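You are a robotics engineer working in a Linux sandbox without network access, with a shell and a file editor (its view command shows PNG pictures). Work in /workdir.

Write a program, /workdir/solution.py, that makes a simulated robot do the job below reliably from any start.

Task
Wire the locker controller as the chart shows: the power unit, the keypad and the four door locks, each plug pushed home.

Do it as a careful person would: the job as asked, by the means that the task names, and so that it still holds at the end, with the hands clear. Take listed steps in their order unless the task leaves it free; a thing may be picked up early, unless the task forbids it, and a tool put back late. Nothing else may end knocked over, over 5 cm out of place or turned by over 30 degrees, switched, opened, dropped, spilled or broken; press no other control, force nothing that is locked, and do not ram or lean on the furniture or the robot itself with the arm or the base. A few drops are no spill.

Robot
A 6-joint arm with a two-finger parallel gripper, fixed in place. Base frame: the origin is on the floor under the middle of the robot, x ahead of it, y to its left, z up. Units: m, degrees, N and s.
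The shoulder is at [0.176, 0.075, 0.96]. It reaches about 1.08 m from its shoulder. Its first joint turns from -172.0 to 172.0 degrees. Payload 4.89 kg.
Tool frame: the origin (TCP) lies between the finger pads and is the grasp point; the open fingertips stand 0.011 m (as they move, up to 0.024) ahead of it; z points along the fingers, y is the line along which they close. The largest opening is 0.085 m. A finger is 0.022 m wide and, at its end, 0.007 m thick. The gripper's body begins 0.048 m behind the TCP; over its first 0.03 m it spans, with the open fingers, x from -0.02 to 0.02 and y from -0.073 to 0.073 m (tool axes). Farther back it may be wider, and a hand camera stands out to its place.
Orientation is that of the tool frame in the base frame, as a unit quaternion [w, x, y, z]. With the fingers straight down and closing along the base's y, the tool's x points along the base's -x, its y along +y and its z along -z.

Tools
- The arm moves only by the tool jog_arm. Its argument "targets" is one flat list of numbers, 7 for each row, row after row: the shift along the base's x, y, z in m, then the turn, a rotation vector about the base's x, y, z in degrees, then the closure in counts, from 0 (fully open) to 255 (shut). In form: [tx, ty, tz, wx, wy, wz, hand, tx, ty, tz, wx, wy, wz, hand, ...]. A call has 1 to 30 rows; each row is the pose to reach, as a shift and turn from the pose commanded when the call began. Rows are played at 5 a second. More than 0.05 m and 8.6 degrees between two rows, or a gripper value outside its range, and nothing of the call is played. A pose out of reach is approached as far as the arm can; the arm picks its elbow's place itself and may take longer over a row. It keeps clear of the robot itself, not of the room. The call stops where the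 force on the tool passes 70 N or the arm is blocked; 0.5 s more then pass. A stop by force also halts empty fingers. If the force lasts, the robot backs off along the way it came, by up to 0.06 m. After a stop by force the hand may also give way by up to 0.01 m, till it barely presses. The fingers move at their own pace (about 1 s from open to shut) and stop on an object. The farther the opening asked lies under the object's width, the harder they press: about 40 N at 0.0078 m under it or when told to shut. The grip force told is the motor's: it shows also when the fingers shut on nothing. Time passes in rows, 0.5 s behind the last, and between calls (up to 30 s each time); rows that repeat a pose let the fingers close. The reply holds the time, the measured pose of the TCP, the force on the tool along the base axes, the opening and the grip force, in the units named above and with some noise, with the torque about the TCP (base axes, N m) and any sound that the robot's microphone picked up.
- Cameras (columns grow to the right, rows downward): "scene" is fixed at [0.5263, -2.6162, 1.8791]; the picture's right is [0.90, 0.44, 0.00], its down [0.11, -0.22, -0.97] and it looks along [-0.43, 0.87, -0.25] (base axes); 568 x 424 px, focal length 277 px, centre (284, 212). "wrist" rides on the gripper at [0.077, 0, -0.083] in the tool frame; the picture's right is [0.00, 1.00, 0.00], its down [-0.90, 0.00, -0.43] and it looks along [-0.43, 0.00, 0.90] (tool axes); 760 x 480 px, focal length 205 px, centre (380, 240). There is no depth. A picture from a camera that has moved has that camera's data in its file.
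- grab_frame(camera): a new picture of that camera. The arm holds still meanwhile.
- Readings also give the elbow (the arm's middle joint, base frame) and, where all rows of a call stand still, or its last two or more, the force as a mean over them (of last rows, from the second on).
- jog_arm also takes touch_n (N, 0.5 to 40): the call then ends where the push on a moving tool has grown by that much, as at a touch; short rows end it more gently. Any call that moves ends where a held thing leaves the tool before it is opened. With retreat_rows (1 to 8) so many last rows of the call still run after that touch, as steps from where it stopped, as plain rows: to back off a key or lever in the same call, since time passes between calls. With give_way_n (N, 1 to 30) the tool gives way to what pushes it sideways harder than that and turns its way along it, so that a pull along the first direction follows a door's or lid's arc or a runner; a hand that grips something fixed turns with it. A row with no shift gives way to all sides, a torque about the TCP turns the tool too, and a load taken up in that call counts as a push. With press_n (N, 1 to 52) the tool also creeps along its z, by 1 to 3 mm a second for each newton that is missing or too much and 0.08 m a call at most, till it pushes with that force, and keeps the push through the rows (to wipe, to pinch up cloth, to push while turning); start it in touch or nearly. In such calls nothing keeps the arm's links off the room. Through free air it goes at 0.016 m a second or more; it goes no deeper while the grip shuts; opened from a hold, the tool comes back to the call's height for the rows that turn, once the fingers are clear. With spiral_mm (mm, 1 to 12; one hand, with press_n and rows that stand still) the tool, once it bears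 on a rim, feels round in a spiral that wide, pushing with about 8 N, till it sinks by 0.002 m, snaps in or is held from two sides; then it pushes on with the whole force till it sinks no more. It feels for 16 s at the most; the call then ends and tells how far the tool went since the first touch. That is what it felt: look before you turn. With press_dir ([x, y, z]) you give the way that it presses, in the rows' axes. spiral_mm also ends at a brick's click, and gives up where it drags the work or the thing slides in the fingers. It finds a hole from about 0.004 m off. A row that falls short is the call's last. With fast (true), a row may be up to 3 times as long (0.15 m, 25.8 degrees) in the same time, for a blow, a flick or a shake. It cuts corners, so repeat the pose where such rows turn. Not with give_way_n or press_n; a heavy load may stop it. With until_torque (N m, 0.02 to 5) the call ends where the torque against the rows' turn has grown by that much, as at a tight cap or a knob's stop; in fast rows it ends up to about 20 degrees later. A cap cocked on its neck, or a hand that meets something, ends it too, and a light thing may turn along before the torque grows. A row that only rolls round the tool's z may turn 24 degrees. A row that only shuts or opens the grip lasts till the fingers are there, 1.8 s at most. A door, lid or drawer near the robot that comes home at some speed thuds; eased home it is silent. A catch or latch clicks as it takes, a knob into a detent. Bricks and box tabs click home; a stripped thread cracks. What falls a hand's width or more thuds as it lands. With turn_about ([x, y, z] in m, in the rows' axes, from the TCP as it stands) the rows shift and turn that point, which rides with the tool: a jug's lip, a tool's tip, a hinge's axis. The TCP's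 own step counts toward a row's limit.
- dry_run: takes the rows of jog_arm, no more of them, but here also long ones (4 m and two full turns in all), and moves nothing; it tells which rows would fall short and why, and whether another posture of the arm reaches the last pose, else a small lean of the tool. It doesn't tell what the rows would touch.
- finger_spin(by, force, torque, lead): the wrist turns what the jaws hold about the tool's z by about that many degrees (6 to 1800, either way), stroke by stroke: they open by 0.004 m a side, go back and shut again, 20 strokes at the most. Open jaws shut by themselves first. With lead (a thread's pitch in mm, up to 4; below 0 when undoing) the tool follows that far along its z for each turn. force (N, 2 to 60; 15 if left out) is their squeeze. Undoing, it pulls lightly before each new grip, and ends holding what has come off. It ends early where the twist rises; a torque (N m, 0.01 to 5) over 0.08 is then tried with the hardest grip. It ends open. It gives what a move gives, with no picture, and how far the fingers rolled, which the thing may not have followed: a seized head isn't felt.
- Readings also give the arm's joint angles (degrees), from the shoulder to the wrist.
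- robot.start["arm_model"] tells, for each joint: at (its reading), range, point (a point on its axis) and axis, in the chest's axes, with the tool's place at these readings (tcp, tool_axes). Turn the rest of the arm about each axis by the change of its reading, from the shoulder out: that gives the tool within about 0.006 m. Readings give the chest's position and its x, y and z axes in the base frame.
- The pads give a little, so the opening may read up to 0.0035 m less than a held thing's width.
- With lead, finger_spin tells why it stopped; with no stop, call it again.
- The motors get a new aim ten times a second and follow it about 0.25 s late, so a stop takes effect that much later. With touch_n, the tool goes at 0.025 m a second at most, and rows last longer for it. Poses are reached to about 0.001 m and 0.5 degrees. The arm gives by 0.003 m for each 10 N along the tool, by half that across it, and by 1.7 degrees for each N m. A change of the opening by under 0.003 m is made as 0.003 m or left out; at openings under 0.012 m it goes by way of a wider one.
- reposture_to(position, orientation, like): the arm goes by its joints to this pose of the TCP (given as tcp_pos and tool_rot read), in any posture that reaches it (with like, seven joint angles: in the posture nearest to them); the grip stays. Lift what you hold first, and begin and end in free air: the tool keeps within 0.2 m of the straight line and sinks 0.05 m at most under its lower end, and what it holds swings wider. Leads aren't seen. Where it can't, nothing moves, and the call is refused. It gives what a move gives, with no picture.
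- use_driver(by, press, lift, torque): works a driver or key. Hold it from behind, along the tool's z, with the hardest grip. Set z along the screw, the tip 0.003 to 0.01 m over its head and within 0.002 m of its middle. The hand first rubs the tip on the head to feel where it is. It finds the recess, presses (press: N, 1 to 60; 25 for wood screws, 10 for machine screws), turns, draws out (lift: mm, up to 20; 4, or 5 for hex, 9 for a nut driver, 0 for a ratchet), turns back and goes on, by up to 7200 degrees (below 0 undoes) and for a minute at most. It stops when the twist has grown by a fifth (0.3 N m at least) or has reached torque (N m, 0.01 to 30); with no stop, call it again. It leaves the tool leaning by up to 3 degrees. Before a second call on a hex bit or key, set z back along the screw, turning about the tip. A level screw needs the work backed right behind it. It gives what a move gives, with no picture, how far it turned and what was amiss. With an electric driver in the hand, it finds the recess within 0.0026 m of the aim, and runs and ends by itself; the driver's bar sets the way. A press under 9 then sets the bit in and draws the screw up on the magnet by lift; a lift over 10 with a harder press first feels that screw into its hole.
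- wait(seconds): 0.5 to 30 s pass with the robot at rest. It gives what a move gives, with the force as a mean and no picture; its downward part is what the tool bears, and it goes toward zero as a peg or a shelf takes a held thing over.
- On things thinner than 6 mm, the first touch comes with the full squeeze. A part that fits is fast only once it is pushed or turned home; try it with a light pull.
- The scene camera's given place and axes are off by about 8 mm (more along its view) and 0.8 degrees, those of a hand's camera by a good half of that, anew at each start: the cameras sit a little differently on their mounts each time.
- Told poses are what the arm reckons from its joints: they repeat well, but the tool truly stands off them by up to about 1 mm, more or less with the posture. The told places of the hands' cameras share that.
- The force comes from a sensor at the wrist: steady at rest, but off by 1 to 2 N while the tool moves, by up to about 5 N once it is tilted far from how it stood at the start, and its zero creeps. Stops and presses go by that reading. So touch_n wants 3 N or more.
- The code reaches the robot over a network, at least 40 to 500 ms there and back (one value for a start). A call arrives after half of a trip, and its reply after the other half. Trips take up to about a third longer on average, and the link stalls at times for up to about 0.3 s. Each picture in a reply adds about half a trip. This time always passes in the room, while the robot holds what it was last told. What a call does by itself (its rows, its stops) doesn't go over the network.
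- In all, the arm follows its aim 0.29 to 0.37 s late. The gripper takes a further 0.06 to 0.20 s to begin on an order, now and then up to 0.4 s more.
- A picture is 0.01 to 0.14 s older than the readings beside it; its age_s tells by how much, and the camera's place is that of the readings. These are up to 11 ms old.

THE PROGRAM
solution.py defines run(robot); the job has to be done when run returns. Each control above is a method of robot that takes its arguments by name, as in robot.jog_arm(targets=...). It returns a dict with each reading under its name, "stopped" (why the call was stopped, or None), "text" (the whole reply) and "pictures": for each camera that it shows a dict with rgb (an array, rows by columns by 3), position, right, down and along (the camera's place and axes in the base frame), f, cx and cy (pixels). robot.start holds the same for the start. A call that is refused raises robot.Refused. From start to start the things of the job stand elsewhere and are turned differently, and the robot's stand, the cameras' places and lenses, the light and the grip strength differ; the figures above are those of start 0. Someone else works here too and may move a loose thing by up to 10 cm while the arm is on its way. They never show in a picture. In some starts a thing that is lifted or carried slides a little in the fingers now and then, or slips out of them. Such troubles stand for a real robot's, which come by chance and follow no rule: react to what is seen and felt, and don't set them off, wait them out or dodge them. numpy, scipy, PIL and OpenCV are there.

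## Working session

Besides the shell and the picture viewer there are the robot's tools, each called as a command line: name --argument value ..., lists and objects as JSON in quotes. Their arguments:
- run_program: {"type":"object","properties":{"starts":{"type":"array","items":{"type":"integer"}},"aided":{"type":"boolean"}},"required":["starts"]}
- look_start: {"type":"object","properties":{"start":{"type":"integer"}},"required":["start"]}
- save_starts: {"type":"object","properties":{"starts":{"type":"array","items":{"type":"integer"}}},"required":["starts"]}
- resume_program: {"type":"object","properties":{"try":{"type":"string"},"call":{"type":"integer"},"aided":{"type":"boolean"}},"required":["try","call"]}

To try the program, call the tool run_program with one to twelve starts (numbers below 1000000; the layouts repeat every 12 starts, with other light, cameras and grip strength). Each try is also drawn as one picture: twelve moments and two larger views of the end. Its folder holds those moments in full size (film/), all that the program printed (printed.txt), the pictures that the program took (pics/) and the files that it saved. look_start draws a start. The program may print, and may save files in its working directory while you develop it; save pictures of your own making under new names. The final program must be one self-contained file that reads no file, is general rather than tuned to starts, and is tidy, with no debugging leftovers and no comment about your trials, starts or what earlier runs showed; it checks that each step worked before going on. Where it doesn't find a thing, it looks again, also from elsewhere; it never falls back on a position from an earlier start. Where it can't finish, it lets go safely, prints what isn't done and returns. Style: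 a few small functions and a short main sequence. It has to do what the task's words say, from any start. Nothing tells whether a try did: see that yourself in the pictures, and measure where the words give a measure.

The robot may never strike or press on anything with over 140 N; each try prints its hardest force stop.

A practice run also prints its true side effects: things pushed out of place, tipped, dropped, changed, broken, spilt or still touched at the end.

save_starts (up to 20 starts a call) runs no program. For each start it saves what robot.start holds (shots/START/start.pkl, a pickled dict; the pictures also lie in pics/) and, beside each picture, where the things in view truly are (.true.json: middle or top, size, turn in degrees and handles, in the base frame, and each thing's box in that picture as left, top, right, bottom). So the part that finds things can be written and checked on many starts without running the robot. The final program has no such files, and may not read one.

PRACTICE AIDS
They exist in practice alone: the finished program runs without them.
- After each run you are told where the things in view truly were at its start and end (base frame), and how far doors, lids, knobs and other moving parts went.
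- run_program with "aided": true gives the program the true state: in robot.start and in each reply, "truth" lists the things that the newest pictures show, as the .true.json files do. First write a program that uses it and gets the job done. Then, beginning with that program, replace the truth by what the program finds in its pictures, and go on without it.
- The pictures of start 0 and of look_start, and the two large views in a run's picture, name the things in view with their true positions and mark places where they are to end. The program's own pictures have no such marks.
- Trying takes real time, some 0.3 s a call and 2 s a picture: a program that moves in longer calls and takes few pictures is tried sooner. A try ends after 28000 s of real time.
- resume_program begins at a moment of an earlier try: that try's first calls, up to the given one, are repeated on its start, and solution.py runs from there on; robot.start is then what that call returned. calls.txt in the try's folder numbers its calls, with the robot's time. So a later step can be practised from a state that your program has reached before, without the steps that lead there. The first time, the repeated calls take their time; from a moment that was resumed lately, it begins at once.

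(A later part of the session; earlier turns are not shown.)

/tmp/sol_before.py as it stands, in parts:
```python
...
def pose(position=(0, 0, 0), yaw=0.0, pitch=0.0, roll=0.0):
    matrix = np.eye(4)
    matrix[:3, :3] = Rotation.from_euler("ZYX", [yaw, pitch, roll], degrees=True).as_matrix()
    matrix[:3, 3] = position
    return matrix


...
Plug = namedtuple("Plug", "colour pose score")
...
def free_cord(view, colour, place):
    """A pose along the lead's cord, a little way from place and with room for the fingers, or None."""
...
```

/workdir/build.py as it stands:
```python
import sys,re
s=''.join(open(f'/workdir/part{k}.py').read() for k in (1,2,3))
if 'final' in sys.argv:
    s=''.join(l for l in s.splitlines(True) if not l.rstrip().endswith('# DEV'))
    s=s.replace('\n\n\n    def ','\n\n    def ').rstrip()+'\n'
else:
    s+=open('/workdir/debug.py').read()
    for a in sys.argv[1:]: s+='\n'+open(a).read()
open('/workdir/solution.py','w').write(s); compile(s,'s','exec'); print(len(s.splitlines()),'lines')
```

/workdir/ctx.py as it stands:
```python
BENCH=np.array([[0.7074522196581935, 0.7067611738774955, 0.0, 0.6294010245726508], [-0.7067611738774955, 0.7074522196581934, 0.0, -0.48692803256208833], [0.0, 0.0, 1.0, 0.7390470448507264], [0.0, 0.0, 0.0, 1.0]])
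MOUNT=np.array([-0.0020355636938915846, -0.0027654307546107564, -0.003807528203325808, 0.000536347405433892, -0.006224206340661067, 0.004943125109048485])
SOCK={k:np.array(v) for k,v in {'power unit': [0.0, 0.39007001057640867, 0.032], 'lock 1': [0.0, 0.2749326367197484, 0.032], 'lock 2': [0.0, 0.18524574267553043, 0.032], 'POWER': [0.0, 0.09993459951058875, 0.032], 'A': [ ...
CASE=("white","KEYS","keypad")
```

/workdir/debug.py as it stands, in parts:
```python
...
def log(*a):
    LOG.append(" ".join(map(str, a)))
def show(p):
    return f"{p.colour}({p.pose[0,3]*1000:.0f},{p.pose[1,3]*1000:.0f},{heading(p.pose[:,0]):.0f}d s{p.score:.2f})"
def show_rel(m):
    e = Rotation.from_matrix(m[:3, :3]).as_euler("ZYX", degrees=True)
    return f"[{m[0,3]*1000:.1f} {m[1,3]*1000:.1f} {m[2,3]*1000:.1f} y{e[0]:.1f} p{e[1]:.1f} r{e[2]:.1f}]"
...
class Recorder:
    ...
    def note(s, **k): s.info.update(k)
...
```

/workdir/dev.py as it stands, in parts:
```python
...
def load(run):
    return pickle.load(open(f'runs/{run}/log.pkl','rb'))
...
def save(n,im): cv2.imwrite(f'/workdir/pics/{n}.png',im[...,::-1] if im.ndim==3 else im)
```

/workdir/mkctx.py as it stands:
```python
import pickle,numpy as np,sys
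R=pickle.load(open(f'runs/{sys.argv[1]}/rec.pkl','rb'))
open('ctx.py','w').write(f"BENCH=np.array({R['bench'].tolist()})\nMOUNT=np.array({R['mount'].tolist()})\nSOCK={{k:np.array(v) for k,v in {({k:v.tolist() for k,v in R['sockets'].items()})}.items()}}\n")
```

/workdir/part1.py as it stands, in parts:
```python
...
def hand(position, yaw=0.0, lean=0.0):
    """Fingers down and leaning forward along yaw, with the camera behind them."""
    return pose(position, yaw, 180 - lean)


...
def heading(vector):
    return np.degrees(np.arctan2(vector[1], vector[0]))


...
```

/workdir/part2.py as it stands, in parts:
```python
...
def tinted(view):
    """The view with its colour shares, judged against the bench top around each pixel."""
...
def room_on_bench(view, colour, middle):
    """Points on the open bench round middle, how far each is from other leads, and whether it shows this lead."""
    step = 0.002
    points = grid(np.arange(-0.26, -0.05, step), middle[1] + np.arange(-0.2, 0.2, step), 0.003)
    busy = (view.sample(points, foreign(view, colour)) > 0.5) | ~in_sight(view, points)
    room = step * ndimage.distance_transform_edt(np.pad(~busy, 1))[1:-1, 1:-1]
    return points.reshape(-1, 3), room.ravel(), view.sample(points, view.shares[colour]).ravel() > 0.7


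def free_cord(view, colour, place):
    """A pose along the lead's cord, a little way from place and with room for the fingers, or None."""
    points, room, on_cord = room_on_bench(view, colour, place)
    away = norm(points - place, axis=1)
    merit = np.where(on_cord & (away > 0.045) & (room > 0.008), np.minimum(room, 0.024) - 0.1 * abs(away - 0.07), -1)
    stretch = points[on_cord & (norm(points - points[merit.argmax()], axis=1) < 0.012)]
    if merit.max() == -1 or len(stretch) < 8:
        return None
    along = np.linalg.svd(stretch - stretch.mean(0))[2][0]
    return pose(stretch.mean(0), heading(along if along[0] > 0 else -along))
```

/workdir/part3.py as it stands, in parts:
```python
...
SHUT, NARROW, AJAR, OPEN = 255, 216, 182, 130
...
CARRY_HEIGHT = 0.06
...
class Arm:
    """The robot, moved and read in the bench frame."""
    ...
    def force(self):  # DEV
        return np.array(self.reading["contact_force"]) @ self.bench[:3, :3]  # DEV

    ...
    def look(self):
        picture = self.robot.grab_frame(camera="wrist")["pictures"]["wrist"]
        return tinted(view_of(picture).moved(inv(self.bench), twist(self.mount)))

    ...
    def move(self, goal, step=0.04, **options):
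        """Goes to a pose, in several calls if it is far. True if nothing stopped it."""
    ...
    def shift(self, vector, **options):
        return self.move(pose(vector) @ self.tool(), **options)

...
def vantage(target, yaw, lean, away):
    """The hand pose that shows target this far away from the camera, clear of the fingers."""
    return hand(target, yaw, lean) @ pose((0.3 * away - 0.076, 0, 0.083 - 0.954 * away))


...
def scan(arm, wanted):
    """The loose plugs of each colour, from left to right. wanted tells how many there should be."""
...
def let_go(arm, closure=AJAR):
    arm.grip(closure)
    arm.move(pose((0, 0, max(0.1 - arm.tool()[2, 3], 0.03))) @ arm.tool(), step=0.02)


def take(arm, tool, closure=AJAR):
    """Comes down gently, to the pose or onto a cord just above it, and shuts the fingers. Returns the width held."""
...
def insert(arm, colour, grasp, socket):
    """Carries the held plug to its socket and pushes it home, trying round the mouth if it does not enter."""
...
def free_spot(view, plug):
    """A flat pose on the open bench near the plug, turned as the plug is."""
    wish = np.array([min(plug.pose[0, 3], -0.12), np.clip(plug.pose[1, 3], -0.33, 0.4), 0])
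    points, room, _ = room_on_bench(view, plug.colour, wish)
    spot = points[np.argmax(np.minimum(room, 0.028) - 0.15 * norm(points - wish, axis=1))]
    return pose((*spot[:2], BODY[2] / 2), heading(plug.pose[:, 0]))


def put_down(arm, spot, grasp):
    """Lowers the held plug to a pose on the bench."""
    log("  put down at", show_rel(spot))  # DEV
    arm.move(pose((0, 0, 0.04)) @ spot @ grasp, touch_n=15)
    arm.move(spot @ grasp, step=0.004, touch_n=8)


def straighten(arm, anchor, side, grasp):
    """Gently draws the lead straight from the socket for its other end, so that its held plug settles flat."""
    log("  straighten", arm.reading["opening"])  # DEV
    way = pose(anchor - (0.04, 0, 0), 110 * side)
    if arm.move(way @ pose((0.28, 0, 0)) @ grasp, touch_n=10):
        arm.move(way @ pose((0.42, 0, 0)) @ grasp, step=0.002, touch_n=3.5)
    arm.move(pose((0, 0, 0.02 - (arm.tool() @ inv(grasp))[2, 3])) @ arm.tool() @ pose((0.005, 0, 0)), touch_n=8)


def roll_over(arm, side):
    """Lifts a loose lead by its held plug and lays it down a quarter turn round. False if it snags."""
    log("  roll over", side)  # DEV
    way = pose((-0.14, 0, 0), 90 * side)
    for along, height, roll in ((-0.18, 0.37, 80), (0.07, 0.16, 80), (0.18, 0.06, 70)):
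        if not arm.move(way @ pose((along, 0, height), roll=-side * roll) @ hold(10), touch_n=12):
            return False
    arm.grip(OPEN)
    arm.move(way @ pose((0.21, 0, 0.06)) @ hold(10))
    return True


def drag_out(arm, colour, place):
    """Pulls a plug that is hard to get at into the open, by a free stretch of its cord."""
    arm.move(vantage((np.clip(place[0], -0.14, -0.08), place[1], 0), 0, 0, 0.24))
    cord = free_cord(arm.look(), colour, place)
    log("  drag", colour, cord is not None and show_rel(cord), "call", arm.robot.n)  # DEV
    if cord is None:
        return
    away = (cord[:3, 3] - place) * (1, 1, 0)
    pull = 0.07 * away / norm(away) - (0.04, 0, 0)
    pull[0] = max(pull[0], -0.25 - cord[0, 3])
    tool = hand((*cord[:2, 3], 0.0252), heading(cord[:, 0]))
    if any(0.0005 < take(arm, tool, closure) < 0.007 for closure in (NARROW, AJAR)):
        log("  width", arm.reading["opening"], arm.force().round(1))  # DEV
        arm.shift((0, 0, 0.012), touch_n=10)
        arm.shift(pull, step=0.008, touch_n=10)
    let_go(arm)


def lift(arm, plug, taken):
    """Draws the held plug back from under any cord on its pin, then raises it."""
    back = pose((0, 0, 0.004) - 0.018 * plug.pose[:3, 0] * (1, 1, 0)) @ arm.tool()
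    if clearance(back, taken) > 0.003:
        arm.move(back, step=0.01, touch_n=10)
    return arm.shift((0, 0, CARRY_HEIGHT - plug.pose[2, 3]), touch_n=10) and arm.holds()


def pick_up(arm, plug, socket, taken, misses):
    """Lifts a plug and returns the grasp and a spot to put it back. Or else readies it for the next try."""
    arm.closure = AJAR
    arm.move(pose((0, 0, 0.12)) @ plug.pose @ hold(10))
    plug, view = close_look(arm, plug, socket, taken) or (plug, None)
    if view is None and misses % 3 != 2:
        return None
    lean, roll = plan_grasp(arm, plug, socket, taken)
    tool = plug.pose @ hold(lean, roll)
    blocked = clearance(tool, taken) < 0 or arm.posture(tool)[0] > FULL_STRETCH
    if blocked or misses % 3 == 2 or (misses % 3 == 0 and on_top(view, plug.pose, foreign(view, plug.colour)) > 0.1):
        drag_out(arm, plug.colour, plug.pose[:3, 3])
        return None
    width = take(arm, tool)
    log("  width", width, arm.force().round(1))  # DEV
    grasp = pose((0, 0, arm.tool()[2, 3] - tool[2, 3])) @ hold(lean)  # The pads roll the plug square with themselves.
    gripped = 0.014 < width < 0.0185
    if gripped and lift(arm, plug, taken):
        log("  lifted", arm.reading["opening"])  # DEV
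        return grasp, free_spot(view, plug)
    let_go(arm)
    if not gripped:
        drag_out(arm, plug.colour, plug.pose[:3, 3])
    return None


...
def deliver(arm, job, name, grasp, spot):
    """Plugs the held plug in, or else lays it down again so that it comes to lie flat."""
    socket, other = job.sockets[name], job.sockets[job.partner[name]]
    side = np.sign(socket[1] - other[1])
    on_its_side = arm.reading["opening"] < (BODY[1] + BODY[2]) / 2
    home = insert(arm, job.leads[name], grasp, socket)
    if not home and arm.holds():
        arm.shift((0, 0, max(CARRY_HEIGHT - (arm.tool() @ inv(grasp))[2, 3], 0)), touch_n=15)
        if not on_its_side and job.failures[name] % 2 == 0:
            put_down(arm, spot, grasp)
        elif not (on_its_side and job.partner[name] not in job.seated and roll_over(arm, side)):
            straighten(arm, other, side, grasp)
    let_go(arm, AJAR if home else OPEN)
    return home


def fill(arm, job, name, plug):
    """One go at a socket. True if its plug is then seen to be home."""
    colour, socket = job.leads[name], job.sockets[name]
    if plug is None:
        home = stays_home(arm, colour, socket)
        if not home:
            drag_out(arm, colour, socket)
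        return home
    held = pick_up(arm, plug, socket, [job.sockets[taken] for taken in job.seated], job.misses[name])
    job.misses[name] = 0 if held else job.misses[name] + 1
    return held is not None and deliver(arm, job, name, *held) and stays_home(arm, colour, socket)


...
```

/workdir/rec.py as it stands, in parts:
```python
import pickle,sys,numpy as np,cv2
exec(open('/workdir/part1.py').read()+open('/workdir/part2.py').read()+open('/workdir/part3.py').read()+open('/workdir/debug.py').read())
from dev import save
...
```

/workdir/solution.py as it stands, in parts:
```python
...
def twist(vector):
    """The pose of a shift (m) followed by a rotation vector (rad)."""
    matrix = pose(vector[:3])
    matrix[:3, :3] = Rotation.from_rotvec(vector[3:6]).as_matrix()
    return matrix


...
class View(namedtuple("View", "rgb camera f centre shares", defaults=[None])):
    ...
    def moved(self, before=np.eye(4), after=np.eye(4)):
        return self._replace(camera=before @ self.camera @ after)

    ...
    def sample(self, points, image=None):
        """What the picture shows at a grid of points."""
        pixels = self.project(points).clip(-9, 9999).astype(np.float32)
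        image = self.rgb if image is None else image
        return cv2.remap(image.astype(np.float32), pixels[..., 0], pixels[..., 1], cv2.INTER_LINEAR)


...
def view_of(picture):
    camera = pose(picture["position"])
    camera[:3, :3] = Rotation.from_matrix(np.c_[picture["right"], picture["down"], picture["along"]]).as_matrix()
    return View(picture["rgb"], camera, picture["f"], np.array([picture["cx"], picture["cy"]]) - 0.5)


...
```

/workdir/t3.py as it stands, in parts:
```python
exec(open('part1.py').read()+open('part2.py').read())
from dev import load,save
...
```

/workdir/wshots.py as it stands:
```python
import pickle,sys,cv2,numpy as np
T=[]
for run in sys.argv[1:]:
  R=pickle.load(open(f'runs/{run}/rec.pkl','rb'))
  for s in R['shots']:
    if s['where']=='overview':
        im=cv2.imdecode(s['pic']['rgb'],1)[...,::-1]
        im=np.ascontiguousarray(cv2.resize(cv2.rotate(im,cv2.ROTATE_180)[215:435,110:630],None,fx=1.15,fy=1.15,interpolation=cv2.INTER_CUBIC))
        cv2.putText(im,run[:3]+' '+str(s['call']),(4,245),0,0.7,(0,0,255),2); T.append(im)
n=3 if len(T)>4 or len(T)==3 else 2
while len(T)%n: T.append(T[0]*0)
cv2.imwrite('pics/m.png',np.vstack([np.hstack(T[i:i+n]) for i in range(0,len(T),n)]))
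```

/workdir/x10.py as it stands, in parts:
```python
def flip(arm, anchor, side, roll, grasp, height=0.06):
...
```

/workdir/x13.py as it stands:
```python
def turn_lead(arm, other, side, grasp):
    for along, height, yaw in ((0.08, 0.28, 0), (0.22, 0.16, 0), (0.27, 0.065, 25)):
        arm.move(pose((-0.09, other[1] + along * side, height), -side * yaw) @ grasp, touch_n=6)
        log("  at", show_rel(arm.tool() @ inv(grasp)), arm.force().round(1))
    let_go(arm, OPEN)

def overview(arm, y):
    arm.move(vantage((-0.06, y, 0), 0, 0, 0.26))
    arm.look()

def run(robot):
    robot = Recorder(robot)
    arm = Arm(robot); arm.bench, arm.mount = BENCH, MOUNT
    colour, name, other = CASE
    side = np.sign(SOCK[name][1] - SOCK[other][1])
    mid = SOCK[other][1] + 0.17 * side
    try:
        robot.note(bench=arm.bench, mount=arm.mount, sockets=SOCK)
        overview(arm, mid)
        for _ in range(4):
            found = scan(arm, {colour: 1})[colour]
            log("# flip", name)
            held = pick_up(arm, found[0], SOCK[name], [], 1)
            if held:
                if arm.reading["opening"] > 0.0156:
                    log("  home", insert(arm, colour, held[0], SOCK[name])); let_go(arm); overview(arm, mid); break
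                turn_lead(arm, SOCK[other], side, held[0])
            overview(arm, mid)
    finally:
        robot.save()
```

View /workdir/pics/m.png

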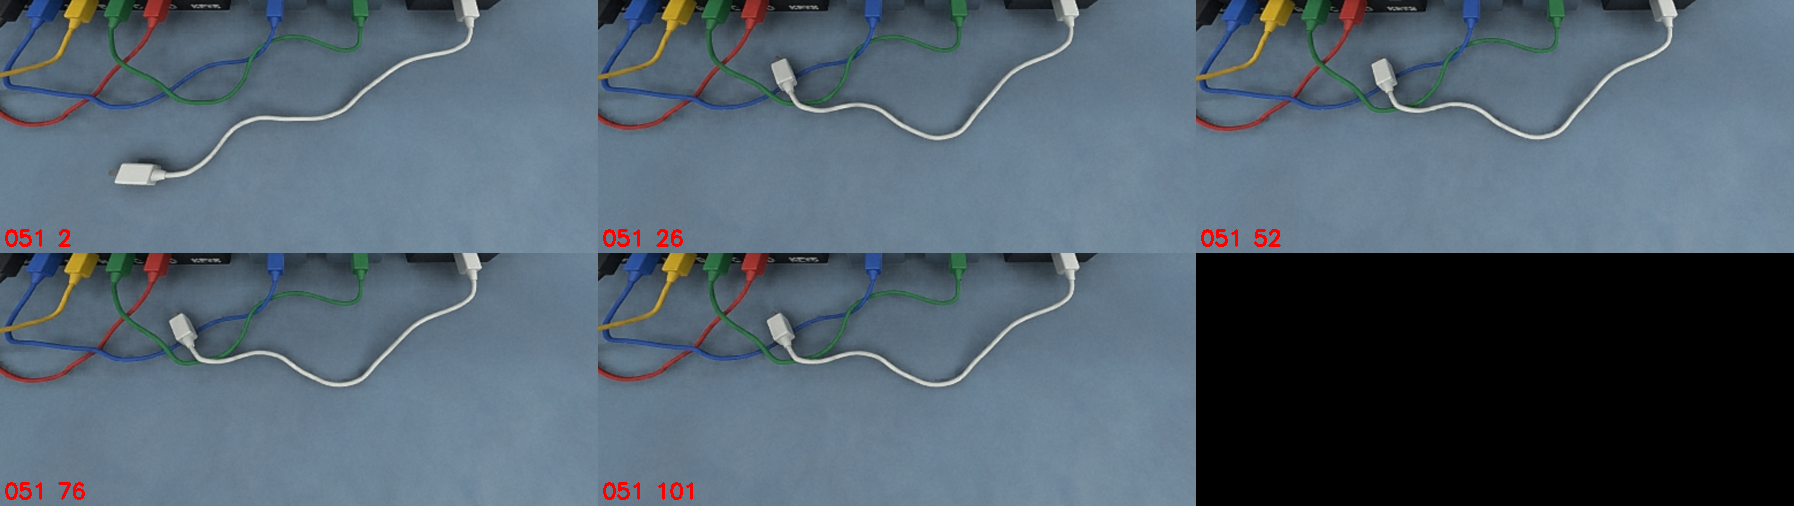

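```bash
cd /workdir && python3 - <<'EOF'
s=open('x13.py').read()
s=s.replace("for _ in range(4):","for n in range(9):").replace("                turn_lead(arm, SOCK[other], side, held[0])","                (flip if n % 2 else turn_lead)(arm, SOCK[other], side, held[0])")
s=s.replace('''                    log("  home", insert(arm, colour, held[0], SOCK[name])); let_go(arm); overview(arm, mid); break''','''                    if insert(arm, colour, held[0], SOCK[name]): log("  home"); let_go(arm); overview(arm, mid); break''').replace("> 0.0156","> 0.0155")
s='''def flip(arm, anchor, side, grasp):
    way = pose((-0.04, anchor[1], 0.06), 110 * side)
    if arm.move(way @ pose((0.28, 0, 0)) @ grasp, touch_n=12):
        arm.move(way @ pose((0.42, 0, 0)) @ grasp, step=0.002, touch_n=3.5)
    let_go(arm, OPEN)

'''+s
open('x14.py','w').write(s)
EOF
python3 build.py ctx.py x14.py
```

```text
1099 lines
```

resume_program --try "045_start200" --call 1075 --aided true

```text
start 200: the program ran to its end; ended at 2987 s after 263 calls; force stops 0; side effects: none; picture: runs/052_start200/film.png
truly, at the start (base frame, m): black lead middle [0.819, -0.228, 0.743]; black plug middle [0.695, -0.366, 0.747], turned 138.0 degrees; white lead middle [0.411, -0.606, 0.743]; white plug middle [0.568, -0.507, 0.747], turned -58.0 degrees; white plug middle [0.253, -0.702, 0.747], turned 122.0 degrees; red lead middle [0.72, -0.297, 0.743]; red plug middle [0.592, -0.435, 0.747], turned 138.0 degrees; yellow lead middle [0.734, -0.114, 0.743]; yellow plug middle [0.871, 0.014, 0.747], turned -47.0 degrees; yellow plug middle [0.596, -0.24, 0.747], turned 133.0 degrees; green lead middle [0.39, -0.474, 0.744]; green plug middle [0.477, -0.307, 0.747], turned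 -25.0 degrees; green plug middle [0.272, -0.617, 0.747], turned 133.0 degrees; blue lead middle [0.373, -0.436, 0.743]; blue plug middle [0.538, -0.347, 0.747], turned -60.0 degrees
truly, at the end (base frame, m): black lead middle [0.749, -0.263, 0.76]; black plug middle [0.69, -0.407, 0.772], turned -135.0 degrees; white lead middle [0.376, -0.594, 0.752]; white plug middle [0.505, -0.496, 0.751], turned -8.0 degrees; white plug middle [0.343, -0.753, 0.772], turned -137.0 degrees; red lead middle [0.605, -0.382, 0.756]; red plug middle [0.751, -0.348, 0.772], turned -134.0 degrees; red plug middle [0.578, -0.521, 0.772], turned -136.0 degrees; yellow lead middle [0.666, -0.342, 0.773]; yellow plug middle [0.635, -0.464, 0.772], turned -137.0 degrees; green lead middle [0.475, -0.538, 0.764]; green plug middle [0.606, -0.492, 0.772], turned -136.0 degrees; green plug middle [0.426, -0.673, 0.772], turned -136.0 degrees; blue lead middle [0.536, -0.463, 0.757]; blue plug middle [0.663, -0.436, 0.772], turned -135.0 degrees; blue plug middle [0.489, -0.61, 0.772], turned -134.0 degrees
failures 0
```

```bash
cd /workdir && grep -c "drag .* False" runs/0[0-4]*/log.txt | grep -v ":0"; grep -n "DEVICE_HEIGHT =" part1.py; sed -n '/^def hand/,/^$/p;/^def pose/,/^$/p;/^def turned/,/^$/p' part1.py; python3 - <<'EOF'
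s=open('/workdir/part3.py').read()
a=s.index("def straighten("); b=s.index("def lift(")
s=s[:a]+'''def straighten(arm, anchor, side, grasp):
    """Gently draws the lead straight from the socket for its other end, so that it untwists when it is let go."""
    log("  straighten", arm.reading["opening"])  # DEV
    way = pose((-0.04, anchor[1], CARRY_HEIGHT), 110 * side)
    if arm.move(way @ pose((0.28, 0, 0)) @ grasp, touch_n=10):
        arm.move(way @ pose((0.42, 0, 0)) @ grasp, step=0.002, touch_n=3.5)


def roll_over(arm, start, side, grasp):
    """Lets a loose lead hang from its held plug and lays it down sideways, which turns it a quarter round."""
    log("  roll over", side)  # DEV
    for along, height, yaw in ((-0.04, 0.37, 0), (0.21, 0.16, 0), (0.28, CARRY_HEIGHT, 25)):
        place = (-0.09, np.clip(start[1], -0.25, 0.25) + side * along, height)
        arm.move(pose(place, -side * yaw) @ grasp, touch_n=10)


def slide_out(arm, plug, view):
    """Slides a plug toward the open bench under the fingertips."""
    x, y, z = plug.pose[:3, 3]
    tool = hand((min(x, -0.016), y, z + 0.026), heading(plug.pose[:, 0]) if x < -0.05 else 0)
    arm.closure = SHUT
    arm.move(pose((0, 0, 0.07)) @ tool)
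    if arm.move(pose((0, 0, 0.012)) @ tool, step=0.004, touch_n=8):
        arm.move(tool, step=0.001, touch_n=4)
        log("  slide", show_rel(arm.tool()), arm.force().round(1), "to", show_rel(free_spot(view, plug)))  # DEV
        way = (free_spot(view, plug) - plug.pose)[:3, 3] * (1, 1, 0) - (0.005, 0, 0)
        arm.shift((0, 0, -0.001))
        log("  pressed", show_rel(arm.tool()), arm.force().round(1))  # DEV
        arm.shift(0.05 * way / norm(way), step=0.004, touch_n=15)
        log("  slid", show_rel(arm.tool()), arm.force().round(1))  # DEV
    let_go(arm, SHUT)


def drag_out(arm, plug, by_cord=True):
    """Gets a plug that is hard to take into the open, by a free stretch of its cord if there is one."""
    place = plug.pose[:3, 3]
    arm.move(vantage((np.clip(place[0], -0.14, -0.08), place[1], 0), 0, 0, 0.24))
    view = arm.look()
    cord = free_cord(view, plug.colour, place)
    log("  drag", plug.colour, cord is not None and show_rel(cord), "call", arm.robot.n)  # DEV
    if cord is not None and by_cord:
        away = (cord[:3, 3] - place) * (1, 1, 0)
        pull = 0.07 * away / norm(away) - (0.04, 0, 0)
        pull[0] = max(pull[0], -0.25 - cord[0, 3])
        tool = hand((*cord[:2, 3], 0.0252), heading(cord[:, 0]))
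        if any(0.0005 < take(arm, tool, closure) < 0.007 for closure in (NARROW, AJAR)):
            log("  width", arm.reading["opening"], arm.force().round(1))  # DEV
            arm.shift((0, 0, 0.012), touch_n=10)
            arm.shift(pull, step=0.008, touch_n=10)
        let_go(arm)
    else:
        slide_out(arm, plug, view)


'''+s[b:]
s=s.replace("drag_out(arm, plug.colour, plug.pose[:3, 3])","drag_out(arm, plug)").replace("drag_out(arm, colour, socket)","drag_out(arm, Plug(colour, pose(socket), 0))")
open('/workdir/part3.py','w').write(s)
EOF
cat > x15.py <<'EOF'
def overview(arm, y):
    arm.move(vantage((-0.08, y, 0), 0, 0, 0.24))
    return arm.look()

def run(robot):
    robot = Recorder(robot)
    arm = Arm(robot); arm.bench, arm.mount = BENCH, MOUNT
    try:
        robot.note(bench=arm.bench, mount=arm.mount, sockets=SOCK)
        for colour, n, k in CASE:
            plug = scan(arm, {colour: n})[colour][k]
            log("#", show(plug))
            slide_out(arm, plug, overview(arm, plug.pose[1, 3]))
            overview(arm, plug.pose[1, 3])
    finally:
        robot.save()
EOF
python3 mkctx.py 045_start201; echo 'CASE=[("white",1,0),("yellow",2,1),("green",1,0)]' >> ctx.py; python3 build.py ctx.py x15.py
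```

```text
runs/034_start60/log.txt:1
runs/045_start200/log.txt:6
runs/045_start209/log.txt:39
runs/046_start207/log.txt:1
26:SOCKET_HEIGHT, DEVICE_HEIGHT = 0.032, 0.050
def pose(position=(0, 0, 0), yaw=0.0, pitch=0.0, roll=0.0):
    matrix = np.eye(4)
    matrix[:3, :3] = Rotation.from_euler("ZYX", [yaw, pitch, roll], degrees=True).as_matrix()
    matrix[:3, 3] = position
    return matrix

def hand(position, yaw=0.0, lean=0.0):
    """Fingers down and leaning forward along yaw, with the camera behind them."""
    return pose(position, yaw, 180 - lean)

def turned(matrix, point, yaw):
    """A pose, turned about the vertical through a point."""
    return pose(point, yaw) @ pose(-point) @ matrix

1094 lines
```

resume_program --try "045_start201" --call 565 --aided true

```text
start 201: the program ran to its end; ended at 1535 s after 51 calls; force stops 0; side effects: none; picture: runs/053_start201/film.png
truly, at the start (base frame, m): black lead middle [0.542, 0.259, 0.744]; black plug middle [0.398, 0.375, 0.747], turned 51.0 degrees; black plug middle [0.684, 0.139, 0.747], turned -129.0 degrees; white plug middle [0.726, 0.072, 0.747], turned 49.0 degrees; red lead middle [0.582, 0.206, 0.743]; red plug middle [0.487, 0.368, 0.747], turned 30.0 degrees; yellow lead middle [0.444, 0.239, 0.743]; yellow plug middle [0.295, 0.353, 0.747], turned 52.0 degrees; yellow plug middle [0.592, 0.124, 0.747], turned -128.0 degrees; green plug middle [0.802, 0.035, 0.747], turned 26.0 degrees; blue lead middle [0.771, -0.098, 0.743]; blue plug middle [0.622, 0.015, 0.747], turned 53.0 degrees
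truly, at the end (base frame, m): black lead middle [0.549, 0.257, 0.771]; black plug middle [0.69, 0.195, 0.772], turned 135.0 degrees; white lead middle [0.771, 0.034, 0.773]; white plug middle [0.831, 0.053, 0.772], turned -45.0 degrees; white plug middle [0.862, 0.026, 0.749], turned 118.0 degrees; red lead middle [0.559, 0.069, 0.75]; red plug middle [0.72, 0.018, 0.747], turned 78.0 degrees; green lead middle [0.795, -0.047, 0.749]; green plug middle [0.776, 0.111, 0.772], turned -44.0 degrees; green plug middle [0.917, -0.184, 0.747], turned -131.0 degrees; blue lead middle [0.768, -0.097, 0.743]; blue plug middle [0.621, 0.015, 0.747], turned 52.0 degrees; blue plug middle [0.915, -0.209, 0.747], turned -129.0 degrees
failures 0
```

```bash
cd /workdir && ls runs | tail -3 && cat runs/053_start201/log.txt | cut -c1-190; python3 wshots.py 053_start201
```

```text
051_start200
052_start200
053_start201
# white(-8,-138,-102d s0.75)
   stopped: stopped in row 10: the force on the tool changed by as much as was asked; the commanded pose now lie [-0.4 -0.2  0.2] {'touch_n': 4} call 11
  slide [-16.2 -137.8 40.1 y179.7 p0.0 r179.9] [-0.4 -0.2  0.2] to [-112.0 -138.2 7.5 y-101.6 p0.0 r0.0]
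  pressed [-16.2 -137.8 40.1 y179.7 p0.0 r179.9] [-0.2  0.1  2.5]
  slid [-66.0 -138.3 38.9 y179.7 p0.0 r179.9] [0.1 0.1 0. ]
# yellow(-134,120,-81d s0.96)
   stopped: stopped in row 9: the force on the tool changed by as much as was asked; the commanded pose now lies [0.1 0.1 0.3] {'touch_n': 4} call 28
  slide [-134.9 120.4 39.2 y98.7 p0.1 r179.9] [0.1 0.1 0.3] to [-96.0 126.2 7.5 y-81.3 p0.0 r0.0]
  pressed [-134.9 120.4 39.1 y98.7 p0.1 r179.9] [-0.1  0.4  2.8]
  slid [-85.8 128.7 37.8 y98.7 p0.1 r179.9] [-0.5 -0.2 -0.4]
# green(-125,-326,-86d s0.95)
   stopped: stopped in row 10: the force on the tool changed by as much as was asked; the commanded pose now lie [ 0.1 -0.3  0.7] {'touch_n': 4} call 45
  slide [-125.0 -326.0 39.4 y94.2 p-0.2 r179.7] [ 0.1 -0.3  0.7] to [-108.0 -317.9 7.5 y-85.8 p0.0 r0.0]
  pressed [-125.0 -326.0 39.4 y94.2 p-0.1 r179.7] [-0.1  0.3  2.8]
  slid [-84.1 -298.1 37.9 y94.2 p-0.2 r179.7] [-0.3  0.  -0.2]
```

View /workdir/pics/m.png

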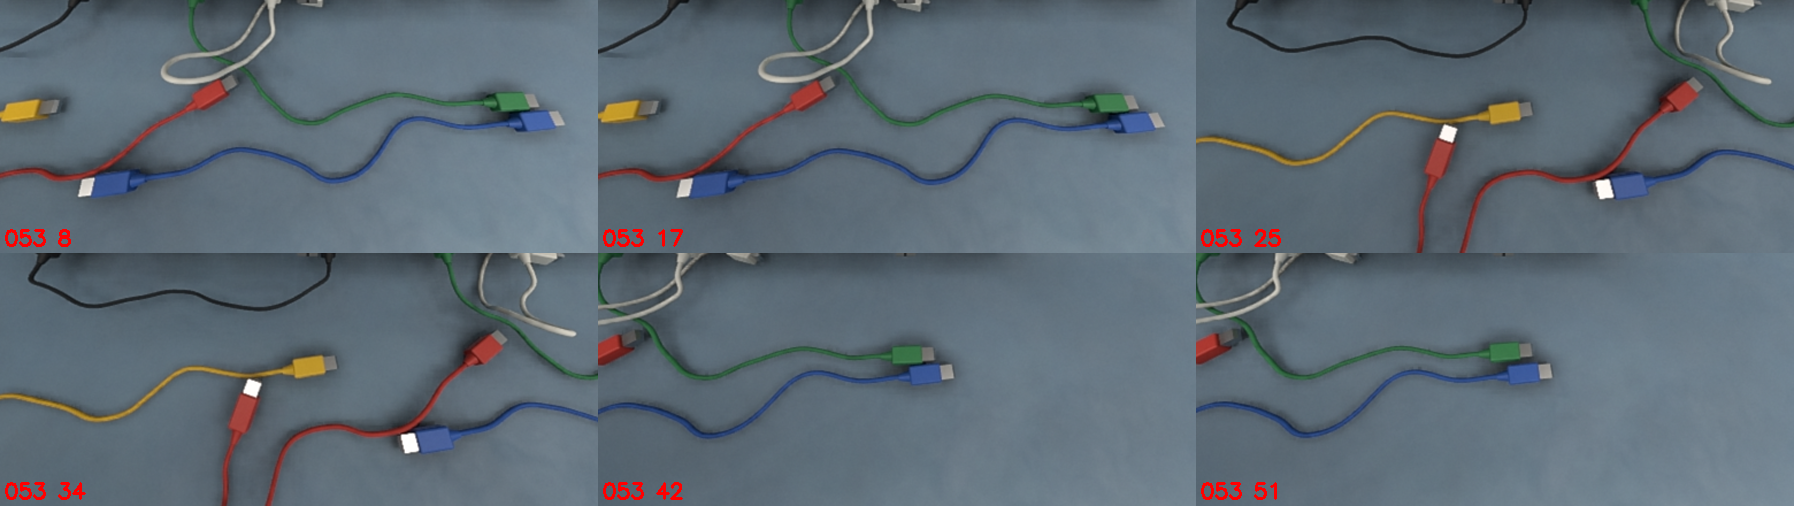

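```bash
cd /workdir && python3 - <<'EOF'
s=open('part3.py').read(); old=open('part3_v10.py').read()
a=s.index("def slide_out("); b=s.index("def lift(")
s=s[:a]+old[old.index("def drag_out("):old.index("def lift(")]+s[b:]
s=s.replace("drag_out(arm, plug)","drag_out(arm, plug.colour, plug.pose[:3, 3])").replace("drag_out(arm, Plug(colour, pose(socket), 0))","drag_out(arm, colour, socket)")
o='''        if not on_its_side and job.failures[name] % 2 == 0:
            put_down(arm, spot, grasp)
        elif not (on_its_side and job.partner[name] not in job.seated and roll_over(arm, side)):
            straighten(arm, other, side, grasp)
'''
n='''        if on_its_side and job.partner[name] not in job.seated:
            roll_over(arm, other, side, grasp)
        elif on_its_side or job.failures[name] % 2:
            straighten(arm, other, side, grasp)
        else:
            put_down(arm, spot, grasp)
'''
assert o in s; s=s.replace(o,n)
open('part3.py','w').write(s)
s=open('part2.py').read()
o='''    return points.reshape(-1, 3), room.ravel(), view.sample(points, view.shares[colour]).ravel() > 0.7
'''
n='''    pieces = ndimage.label(view.sample(points, view.shares[colour]) > 0.7, np.ones((3, 3)))[0]
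    lengths = step * np.array([0] + [max(pieces[extent].shape) for extent in ndimage.find_objects(pieces)])
    return points.reshape(-1, 3), room.ravel(), lengths[pieces].ravel() > 0.019
'''
assert o in s; s=s.replace(o,n)
o="np.where(on_cord & (away > 0.045) & (room > 0.008), "
assert o in s; s=s.replace(o,"np.where(on_cord & (away > 0.045) & (room > 0), ")
open('part2.py','w').write(s)
EOF
python3 build.py; diff <(cat part2_v9.py part3_v9.py) <(cat part2.py part3.py) | grep -v DEV | head -150
cat > t26.py <<'EOF'
import pickle,glob,re,cv2,numpy as np
import solution as S, solution_036 as O
from numpy.linalg import inv,norm
n=0
for f in sorted(glob.glob('runs/0[234][1-6]*/rec.pkl')):
    R=pickle.load(open(f,'rb'))
    if 'mount' not in R: continue
    k=0
    for s in R['shots']:
        if s['where']!='drag_out' or k>3: continue
        head=[l for l in R['log'][:s['line']] if l.startswith('#') or l.startswith('  both')][-1]
        m=re.search(r'(\w+)\((-?\d+),(-?\d+),',head)
        if not m: continue
        k+=1
        pic=dict(s['pic']); pic['rgb']=cv2.imdecode(pic['rgb'],1)
        v=S.tinted(S.view_of(pic).moved(inv(R['bench']),S.twist(R['mount'])))
        place=np.array([int(m[2])/1000,int(m[3])/1000,0.0075])
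        a,b=O.free_cord(v,m[1],place),S.free_cord(v,m[1],place); n+=1
        if (a is None)!=(b is None) or a is not None and norm(a[:3,3]-b[:3,3])>0.003:
            print(f[5:-8],s['call'],m[0],None if a is None else S.show_rel(a),None if b is None else S.show_rel(b))
print(n)
EOF
python3 t26.py
```

```text
1056 lines
208c208,210
<     return points.reshape(-1, 3), room.ravel(), view.sample(points, view.shares[colour]).ravel() > 0.7
---
>     pieces = ndimage.label(view.sample(points, view.shares[colour]) > 0.7, np.ones((3, 3)))[0]
>     lengths = step * np.array([0] + [max(pieces[extent].shape) for extent in ndimage.find_objects(pieces)])
>     return points.reshape(-1, 3), room.ravel(), lengths[pieces].ravel() > 0.019
215c217
<     merit = np.where(on_cord & (away > 0.045) & (room > 0.008), np.minimum(room, 0.024) - 0.1 * abs(away - 0.07), -1)
---
>     merit = np.where(on_cord & (away > 0.045) & (room > 0), np.minimum(room, 0.024) - 0.1 * abs(away - 0.07), -1)
225c227
< SHUT, AJAR, OPEN = 255, 182, 130
---
> SHUT, NARROW, AJAR, OPEN = 255, 216, 182, 130
229c231
< MOST_FAILURES = 30
---
> MOST_FAILURES = 40
462c464
<     """The tool's pose in the plug's frame that best suits both taking the plug and pushing it home."""
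---
>     """The hand's lean and roll that best suit both taking the plug and pushing it home."""
468,470c470,472
<         options.append((1e4 * trouble + strain + 0.3 * abs(roll) + 0.02 * abs(lean - 10), hold(lean, roll)))
<     return min(options, key=lambda option: option[0])[1]
---
>         options.append((1e4 * trouble + strain + 0.3 * abs(roll) + 0.02 * abs(lean - 10), lean, roll))
>     return min(options)[1:]
476c478
<         hover = pose((0, 0, 0.06)) @ plug.pose @ plan_grasp(arm, plug, socket, taken)
---
>         hover = pose((0, 0, 0.06)) @ plug.pose @ hold(*plan_grasp(arm, plug, socket, taken))
500c502
< def take(arm, tool):
---
> def take(arm, tool, closure=AJAR):
502c504
<     arm.closure, tool = AJAR, arm.in_reach(tool)
---
>     arm.closure, tool = closure, arm.in_reach(tool)
568,569c570,571
< def straighten(arm, anchor, socket, grasp):
<     """Gently draws the lead straight from the socket at its other end, so that its held plug settles flat."""
---
> def straighten(arm, anchor, side, grasp):
>     """Gently draws the lead straight from the socket for its other end, so that it untwists when it is let go."""
571c573
<     way = pose(anchor - (0.04, 0, 0), 110 * np.sign(socket[1] - anchor[1]))
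---
>     way = pose((-0.04, anchor[1], CARRY_HEIGHT), 110 * side)
574c576,583
<     arm.move(pose((0, 0, 0.02 - (arm.tool() @ inv(grasp))[2, 3])) @ arm.tool() @ pose((0.005, 0, 0)), touch_n=8)
---
> 
> 
> def roll_over(arm, start, side, grasp):
>     """Lets a loose lead hang from its held plug and lays it down sideways, which turns it a quarter round."""
>     for along, height, yaw in ((-0.04, 0.37, 0), (0.21, 0.16, 0), (0.28, CARRY_HEIGHT, 25)):
>         place = (-0.09, np.clip(start[1], -0.25, 0.25) + side * along, height)
>         arm.move(pose(place, -side * yaw) @ grasp, touch_n=10)
587c596,597
<     if 0.0005 < take(arm, hand(cord[:3, 3] * (1, 1, 0) + (0, 0, 0.0252), heading(cord[:, 0]))) < 0.007:
---
>     tool = hand((*cord[:2, 3], 0.0252), heading(cord[:, 0]))
>     if any(0.0005 < take(arm, tool, closure) < 0.007 for closure in (NARROW, AJAR)):
609,610c619,620
<     grasp = plan_grasp(arm, plug, socket, taken)
<     tool = plug.pose @ grasp
---
>     lean, roll = plan_grasp(arm, plug, socket, taken)
>     tool = plug.pose @ hold(lean, roll)
617,618c627,629
<     grasp = inv(plug.pose) @ pose((0, 0, arm.tool()[2, 3] - tool[2, 3])) @ tool
<     if 0.014 < width < 0.0185 and lift(arm, plug, taken):
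---
>     grasp = pose((0, 0, arm.tool()[2, 3] - tool[2, 3])) @ hold(lean)  # The pads roll the plug square with themselves.
>     gripped = 0.014 < width < 0.0185
>     if gripped and lift(arm, plug, taken):
621a633,634
>     if not gripped:
>         drag_out(arm, plug.colour, plug.pose[:3, 3])
625,638d637
< def deliver(arm, colour, socket, anchor, failures, grasp, spot):
<     """Plugs the held plug in, or else lays it down again. anchor: the socket that holds its other end, if any."""
<     on_its_side = arm.reading["opening"] < (BODY[1] + BODY[2]) / 2
<     home = insert(arm, colour, grasp, socket)
<     if not home and arm.holds():
<         arm.shift((0, 0, max(CARRY_HEIGHT - (arm.tool() @ inv(grasp))[2, 3], 0)), touch_n=15)
<         if anchor is not None and (on_its_side or failures % 3 == 2):
<             straighten(arm, anchor, socket, grasp)
<         else:
<             put_down(arm, spot, grasp)
<     let_go(arm, AJAR if home else OPEN)
<     return home
< 
< 
643c642
<         grasp = plan_grasp(arm, Plug(colour, seat(socket, gap), 1), socket, [socket + (0, 1, 0)])
---
>         grasp = hold(*plan_grasp(arm, Plug(colour, seat(socket, gap), 1), socket, []))
704,705c703,704
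<         return (risk * (other != partner[name]) + 1.2 * (last and rank[0] > rank[1])
<                 + 0.3 * (spot[0] - plugs[name].pose[0, 3]) + 3 * (failures[name] // 4 > failures[other] // 4))
---
>         return (risk * (other != partner[name]) + 2.5 * (last and rank[0] > rank[1])
>                 + 0.3 * (spot[0] - plugs[name].pose[0, 3]) + 6 * (failures[name] // 4 > failures[other] // 4))
715a715,732
> def deliver(arm, job, name, grasp, spot):
>     """Plugs the held plug in, or else lays it down again so that it comes to lie flat."""
>     socket, other = job.sockets[name], job.sockets[job.partner[name]]
>     side = np.sign(socket[1] - other[1])
>     on_its_side = arm.reading["opening"] < (BODY[1] + BODY[2]) / 2
>     home = insert(arm, job.leads[name], grasp, socket)
>     if not home and arm.holds():
>         arm.shift((0, 0, max(CARRY_HEIGHT - (arm.tool() @ inv(grasp))[2, 3], 0)), touch_n=15)
>         if on_its_side and job.partner[name] not in job.seated:
>             roll_over(arm, other, side, grasp)
>         elif on_its_side or job.failures[name] % 2:
>             straighten(arm, other, side, grasp)
>         else:
>             put_down(arm, spot, grasp)
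>     let_go(arm, AJAR if home else OPEN)
>     return home
> 
> 
718c735
<     colour, socket, other = job.leads[name], job.sockets[name], job.partner[name]
---
>     colour, socket = job.leads[name], job.sockets[name]
726,728c743
<     anchor = job.sockets[other] if other in job.seated else None
<     return (held is not None and deliver(arm, colour, socket, anchor, job.failures[name], *held)
<             and stays_home(arm, colour, socket))
---
>     return held is not None and deliver(arm, job, name, *held) and stays_home(arm, colour, socket)
045_start200 127 black(-96,-184, None [-92.9 -98.2 3.0 y80.9 p0.0 r0.0]
045_start200 144 black(-96,-184, None [-93.6 -101.0 3.0 y79.9 p0.0 r0.0]
045_start200 157 black(-96,-183, None [-94.1 -101.8 3.0 y79.2 p0.0 r0.0]
045_start200 174 black(-96,-184, None [-94.5 -99.3 3.0 y84.4 p0.0 r0.0]
046_start207 174 yellow(-158,423, None [-158.0 366.0 3.0 y90.0 p0.0 r0.0]
20
```

```bash
cd /workdir && sed -i 's/ or k>3//' t26.py && python3 t26.py | tail -30; df -h /workdir | tail -1
```

```text
045_start200 127 black(-96,-184, None [-92.9 -98.2 3.0 y80.9 p0.0 r0.0]
045_start200 144 black(-96,-184, None [-93.6 -101.0 3.0 y79.9 p0.0 r0.0]
045_start200 157 black(-96,-183, None [-94.1 -101.8 3.0 y79.2 p0.0 r0.0]
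045_start200 174 black(-96,-184, None [-94.5 -99.3 3.0 y84.4 p0.0 r0.0]
045_start200 191 white(-103,184, [-200.8 131.1 3.0 y23.2 p0.0 r0.0] [-102.5 116.9 3.0 y-81.0 p0.0 r0.0]
045_start200 214 white(-103,183, [-200.2 130.8 3.0 y-6.5 p0.0 r0.0] [-102.1 112.7 3.0 y-76.9 p0.0 r0.0]
045_start200 233 white(-103,184, [-201.1 130.5 3.0 y-27.7 p0.0 r0.0] [-102.3 113.5 3.0 y-76.2 p0.0 r0.0]
045_start200 256 white(-103,184, [-200.6 130.5 3.0 y-3.6 p0.0 r0.0] [-102.3 113.5 3.0 y-76.2 p0.0 r0.0]
045_start200 279 white(-119,-182, None [-101.7 -122.3 3.0 y85.8 p0.0 r0.0]
045_start200 296 white(-119,-182, None [-102.1 -118.0 3.0 y82.0 p0.0 r0.0]
045_start200 315 white(-119,-182, [-159.6 -371.1 3.0 y-14.5 p0.0 r0.0] [-100.1 -108.0 3.0 y82.0 p0.0 r0.0]
045_start200 338 white(-119,-182, None [-101.8 -126.1 3.0 y89.7 p0.0 r0.0]
045_start200 409 black(-130,183, [-123.3 27.4 3.0 y65.7 p0.0 r0.0] [-108.0 114.9 3.0 y-79.8 p0.0 r0.0]
046_start207 174 yellow(-158,423, None [-158.0 366.0 3.0 y90.0 p0.0 r0.0]
76
/dev/vda        252G  8.1G   74G  10% /
```

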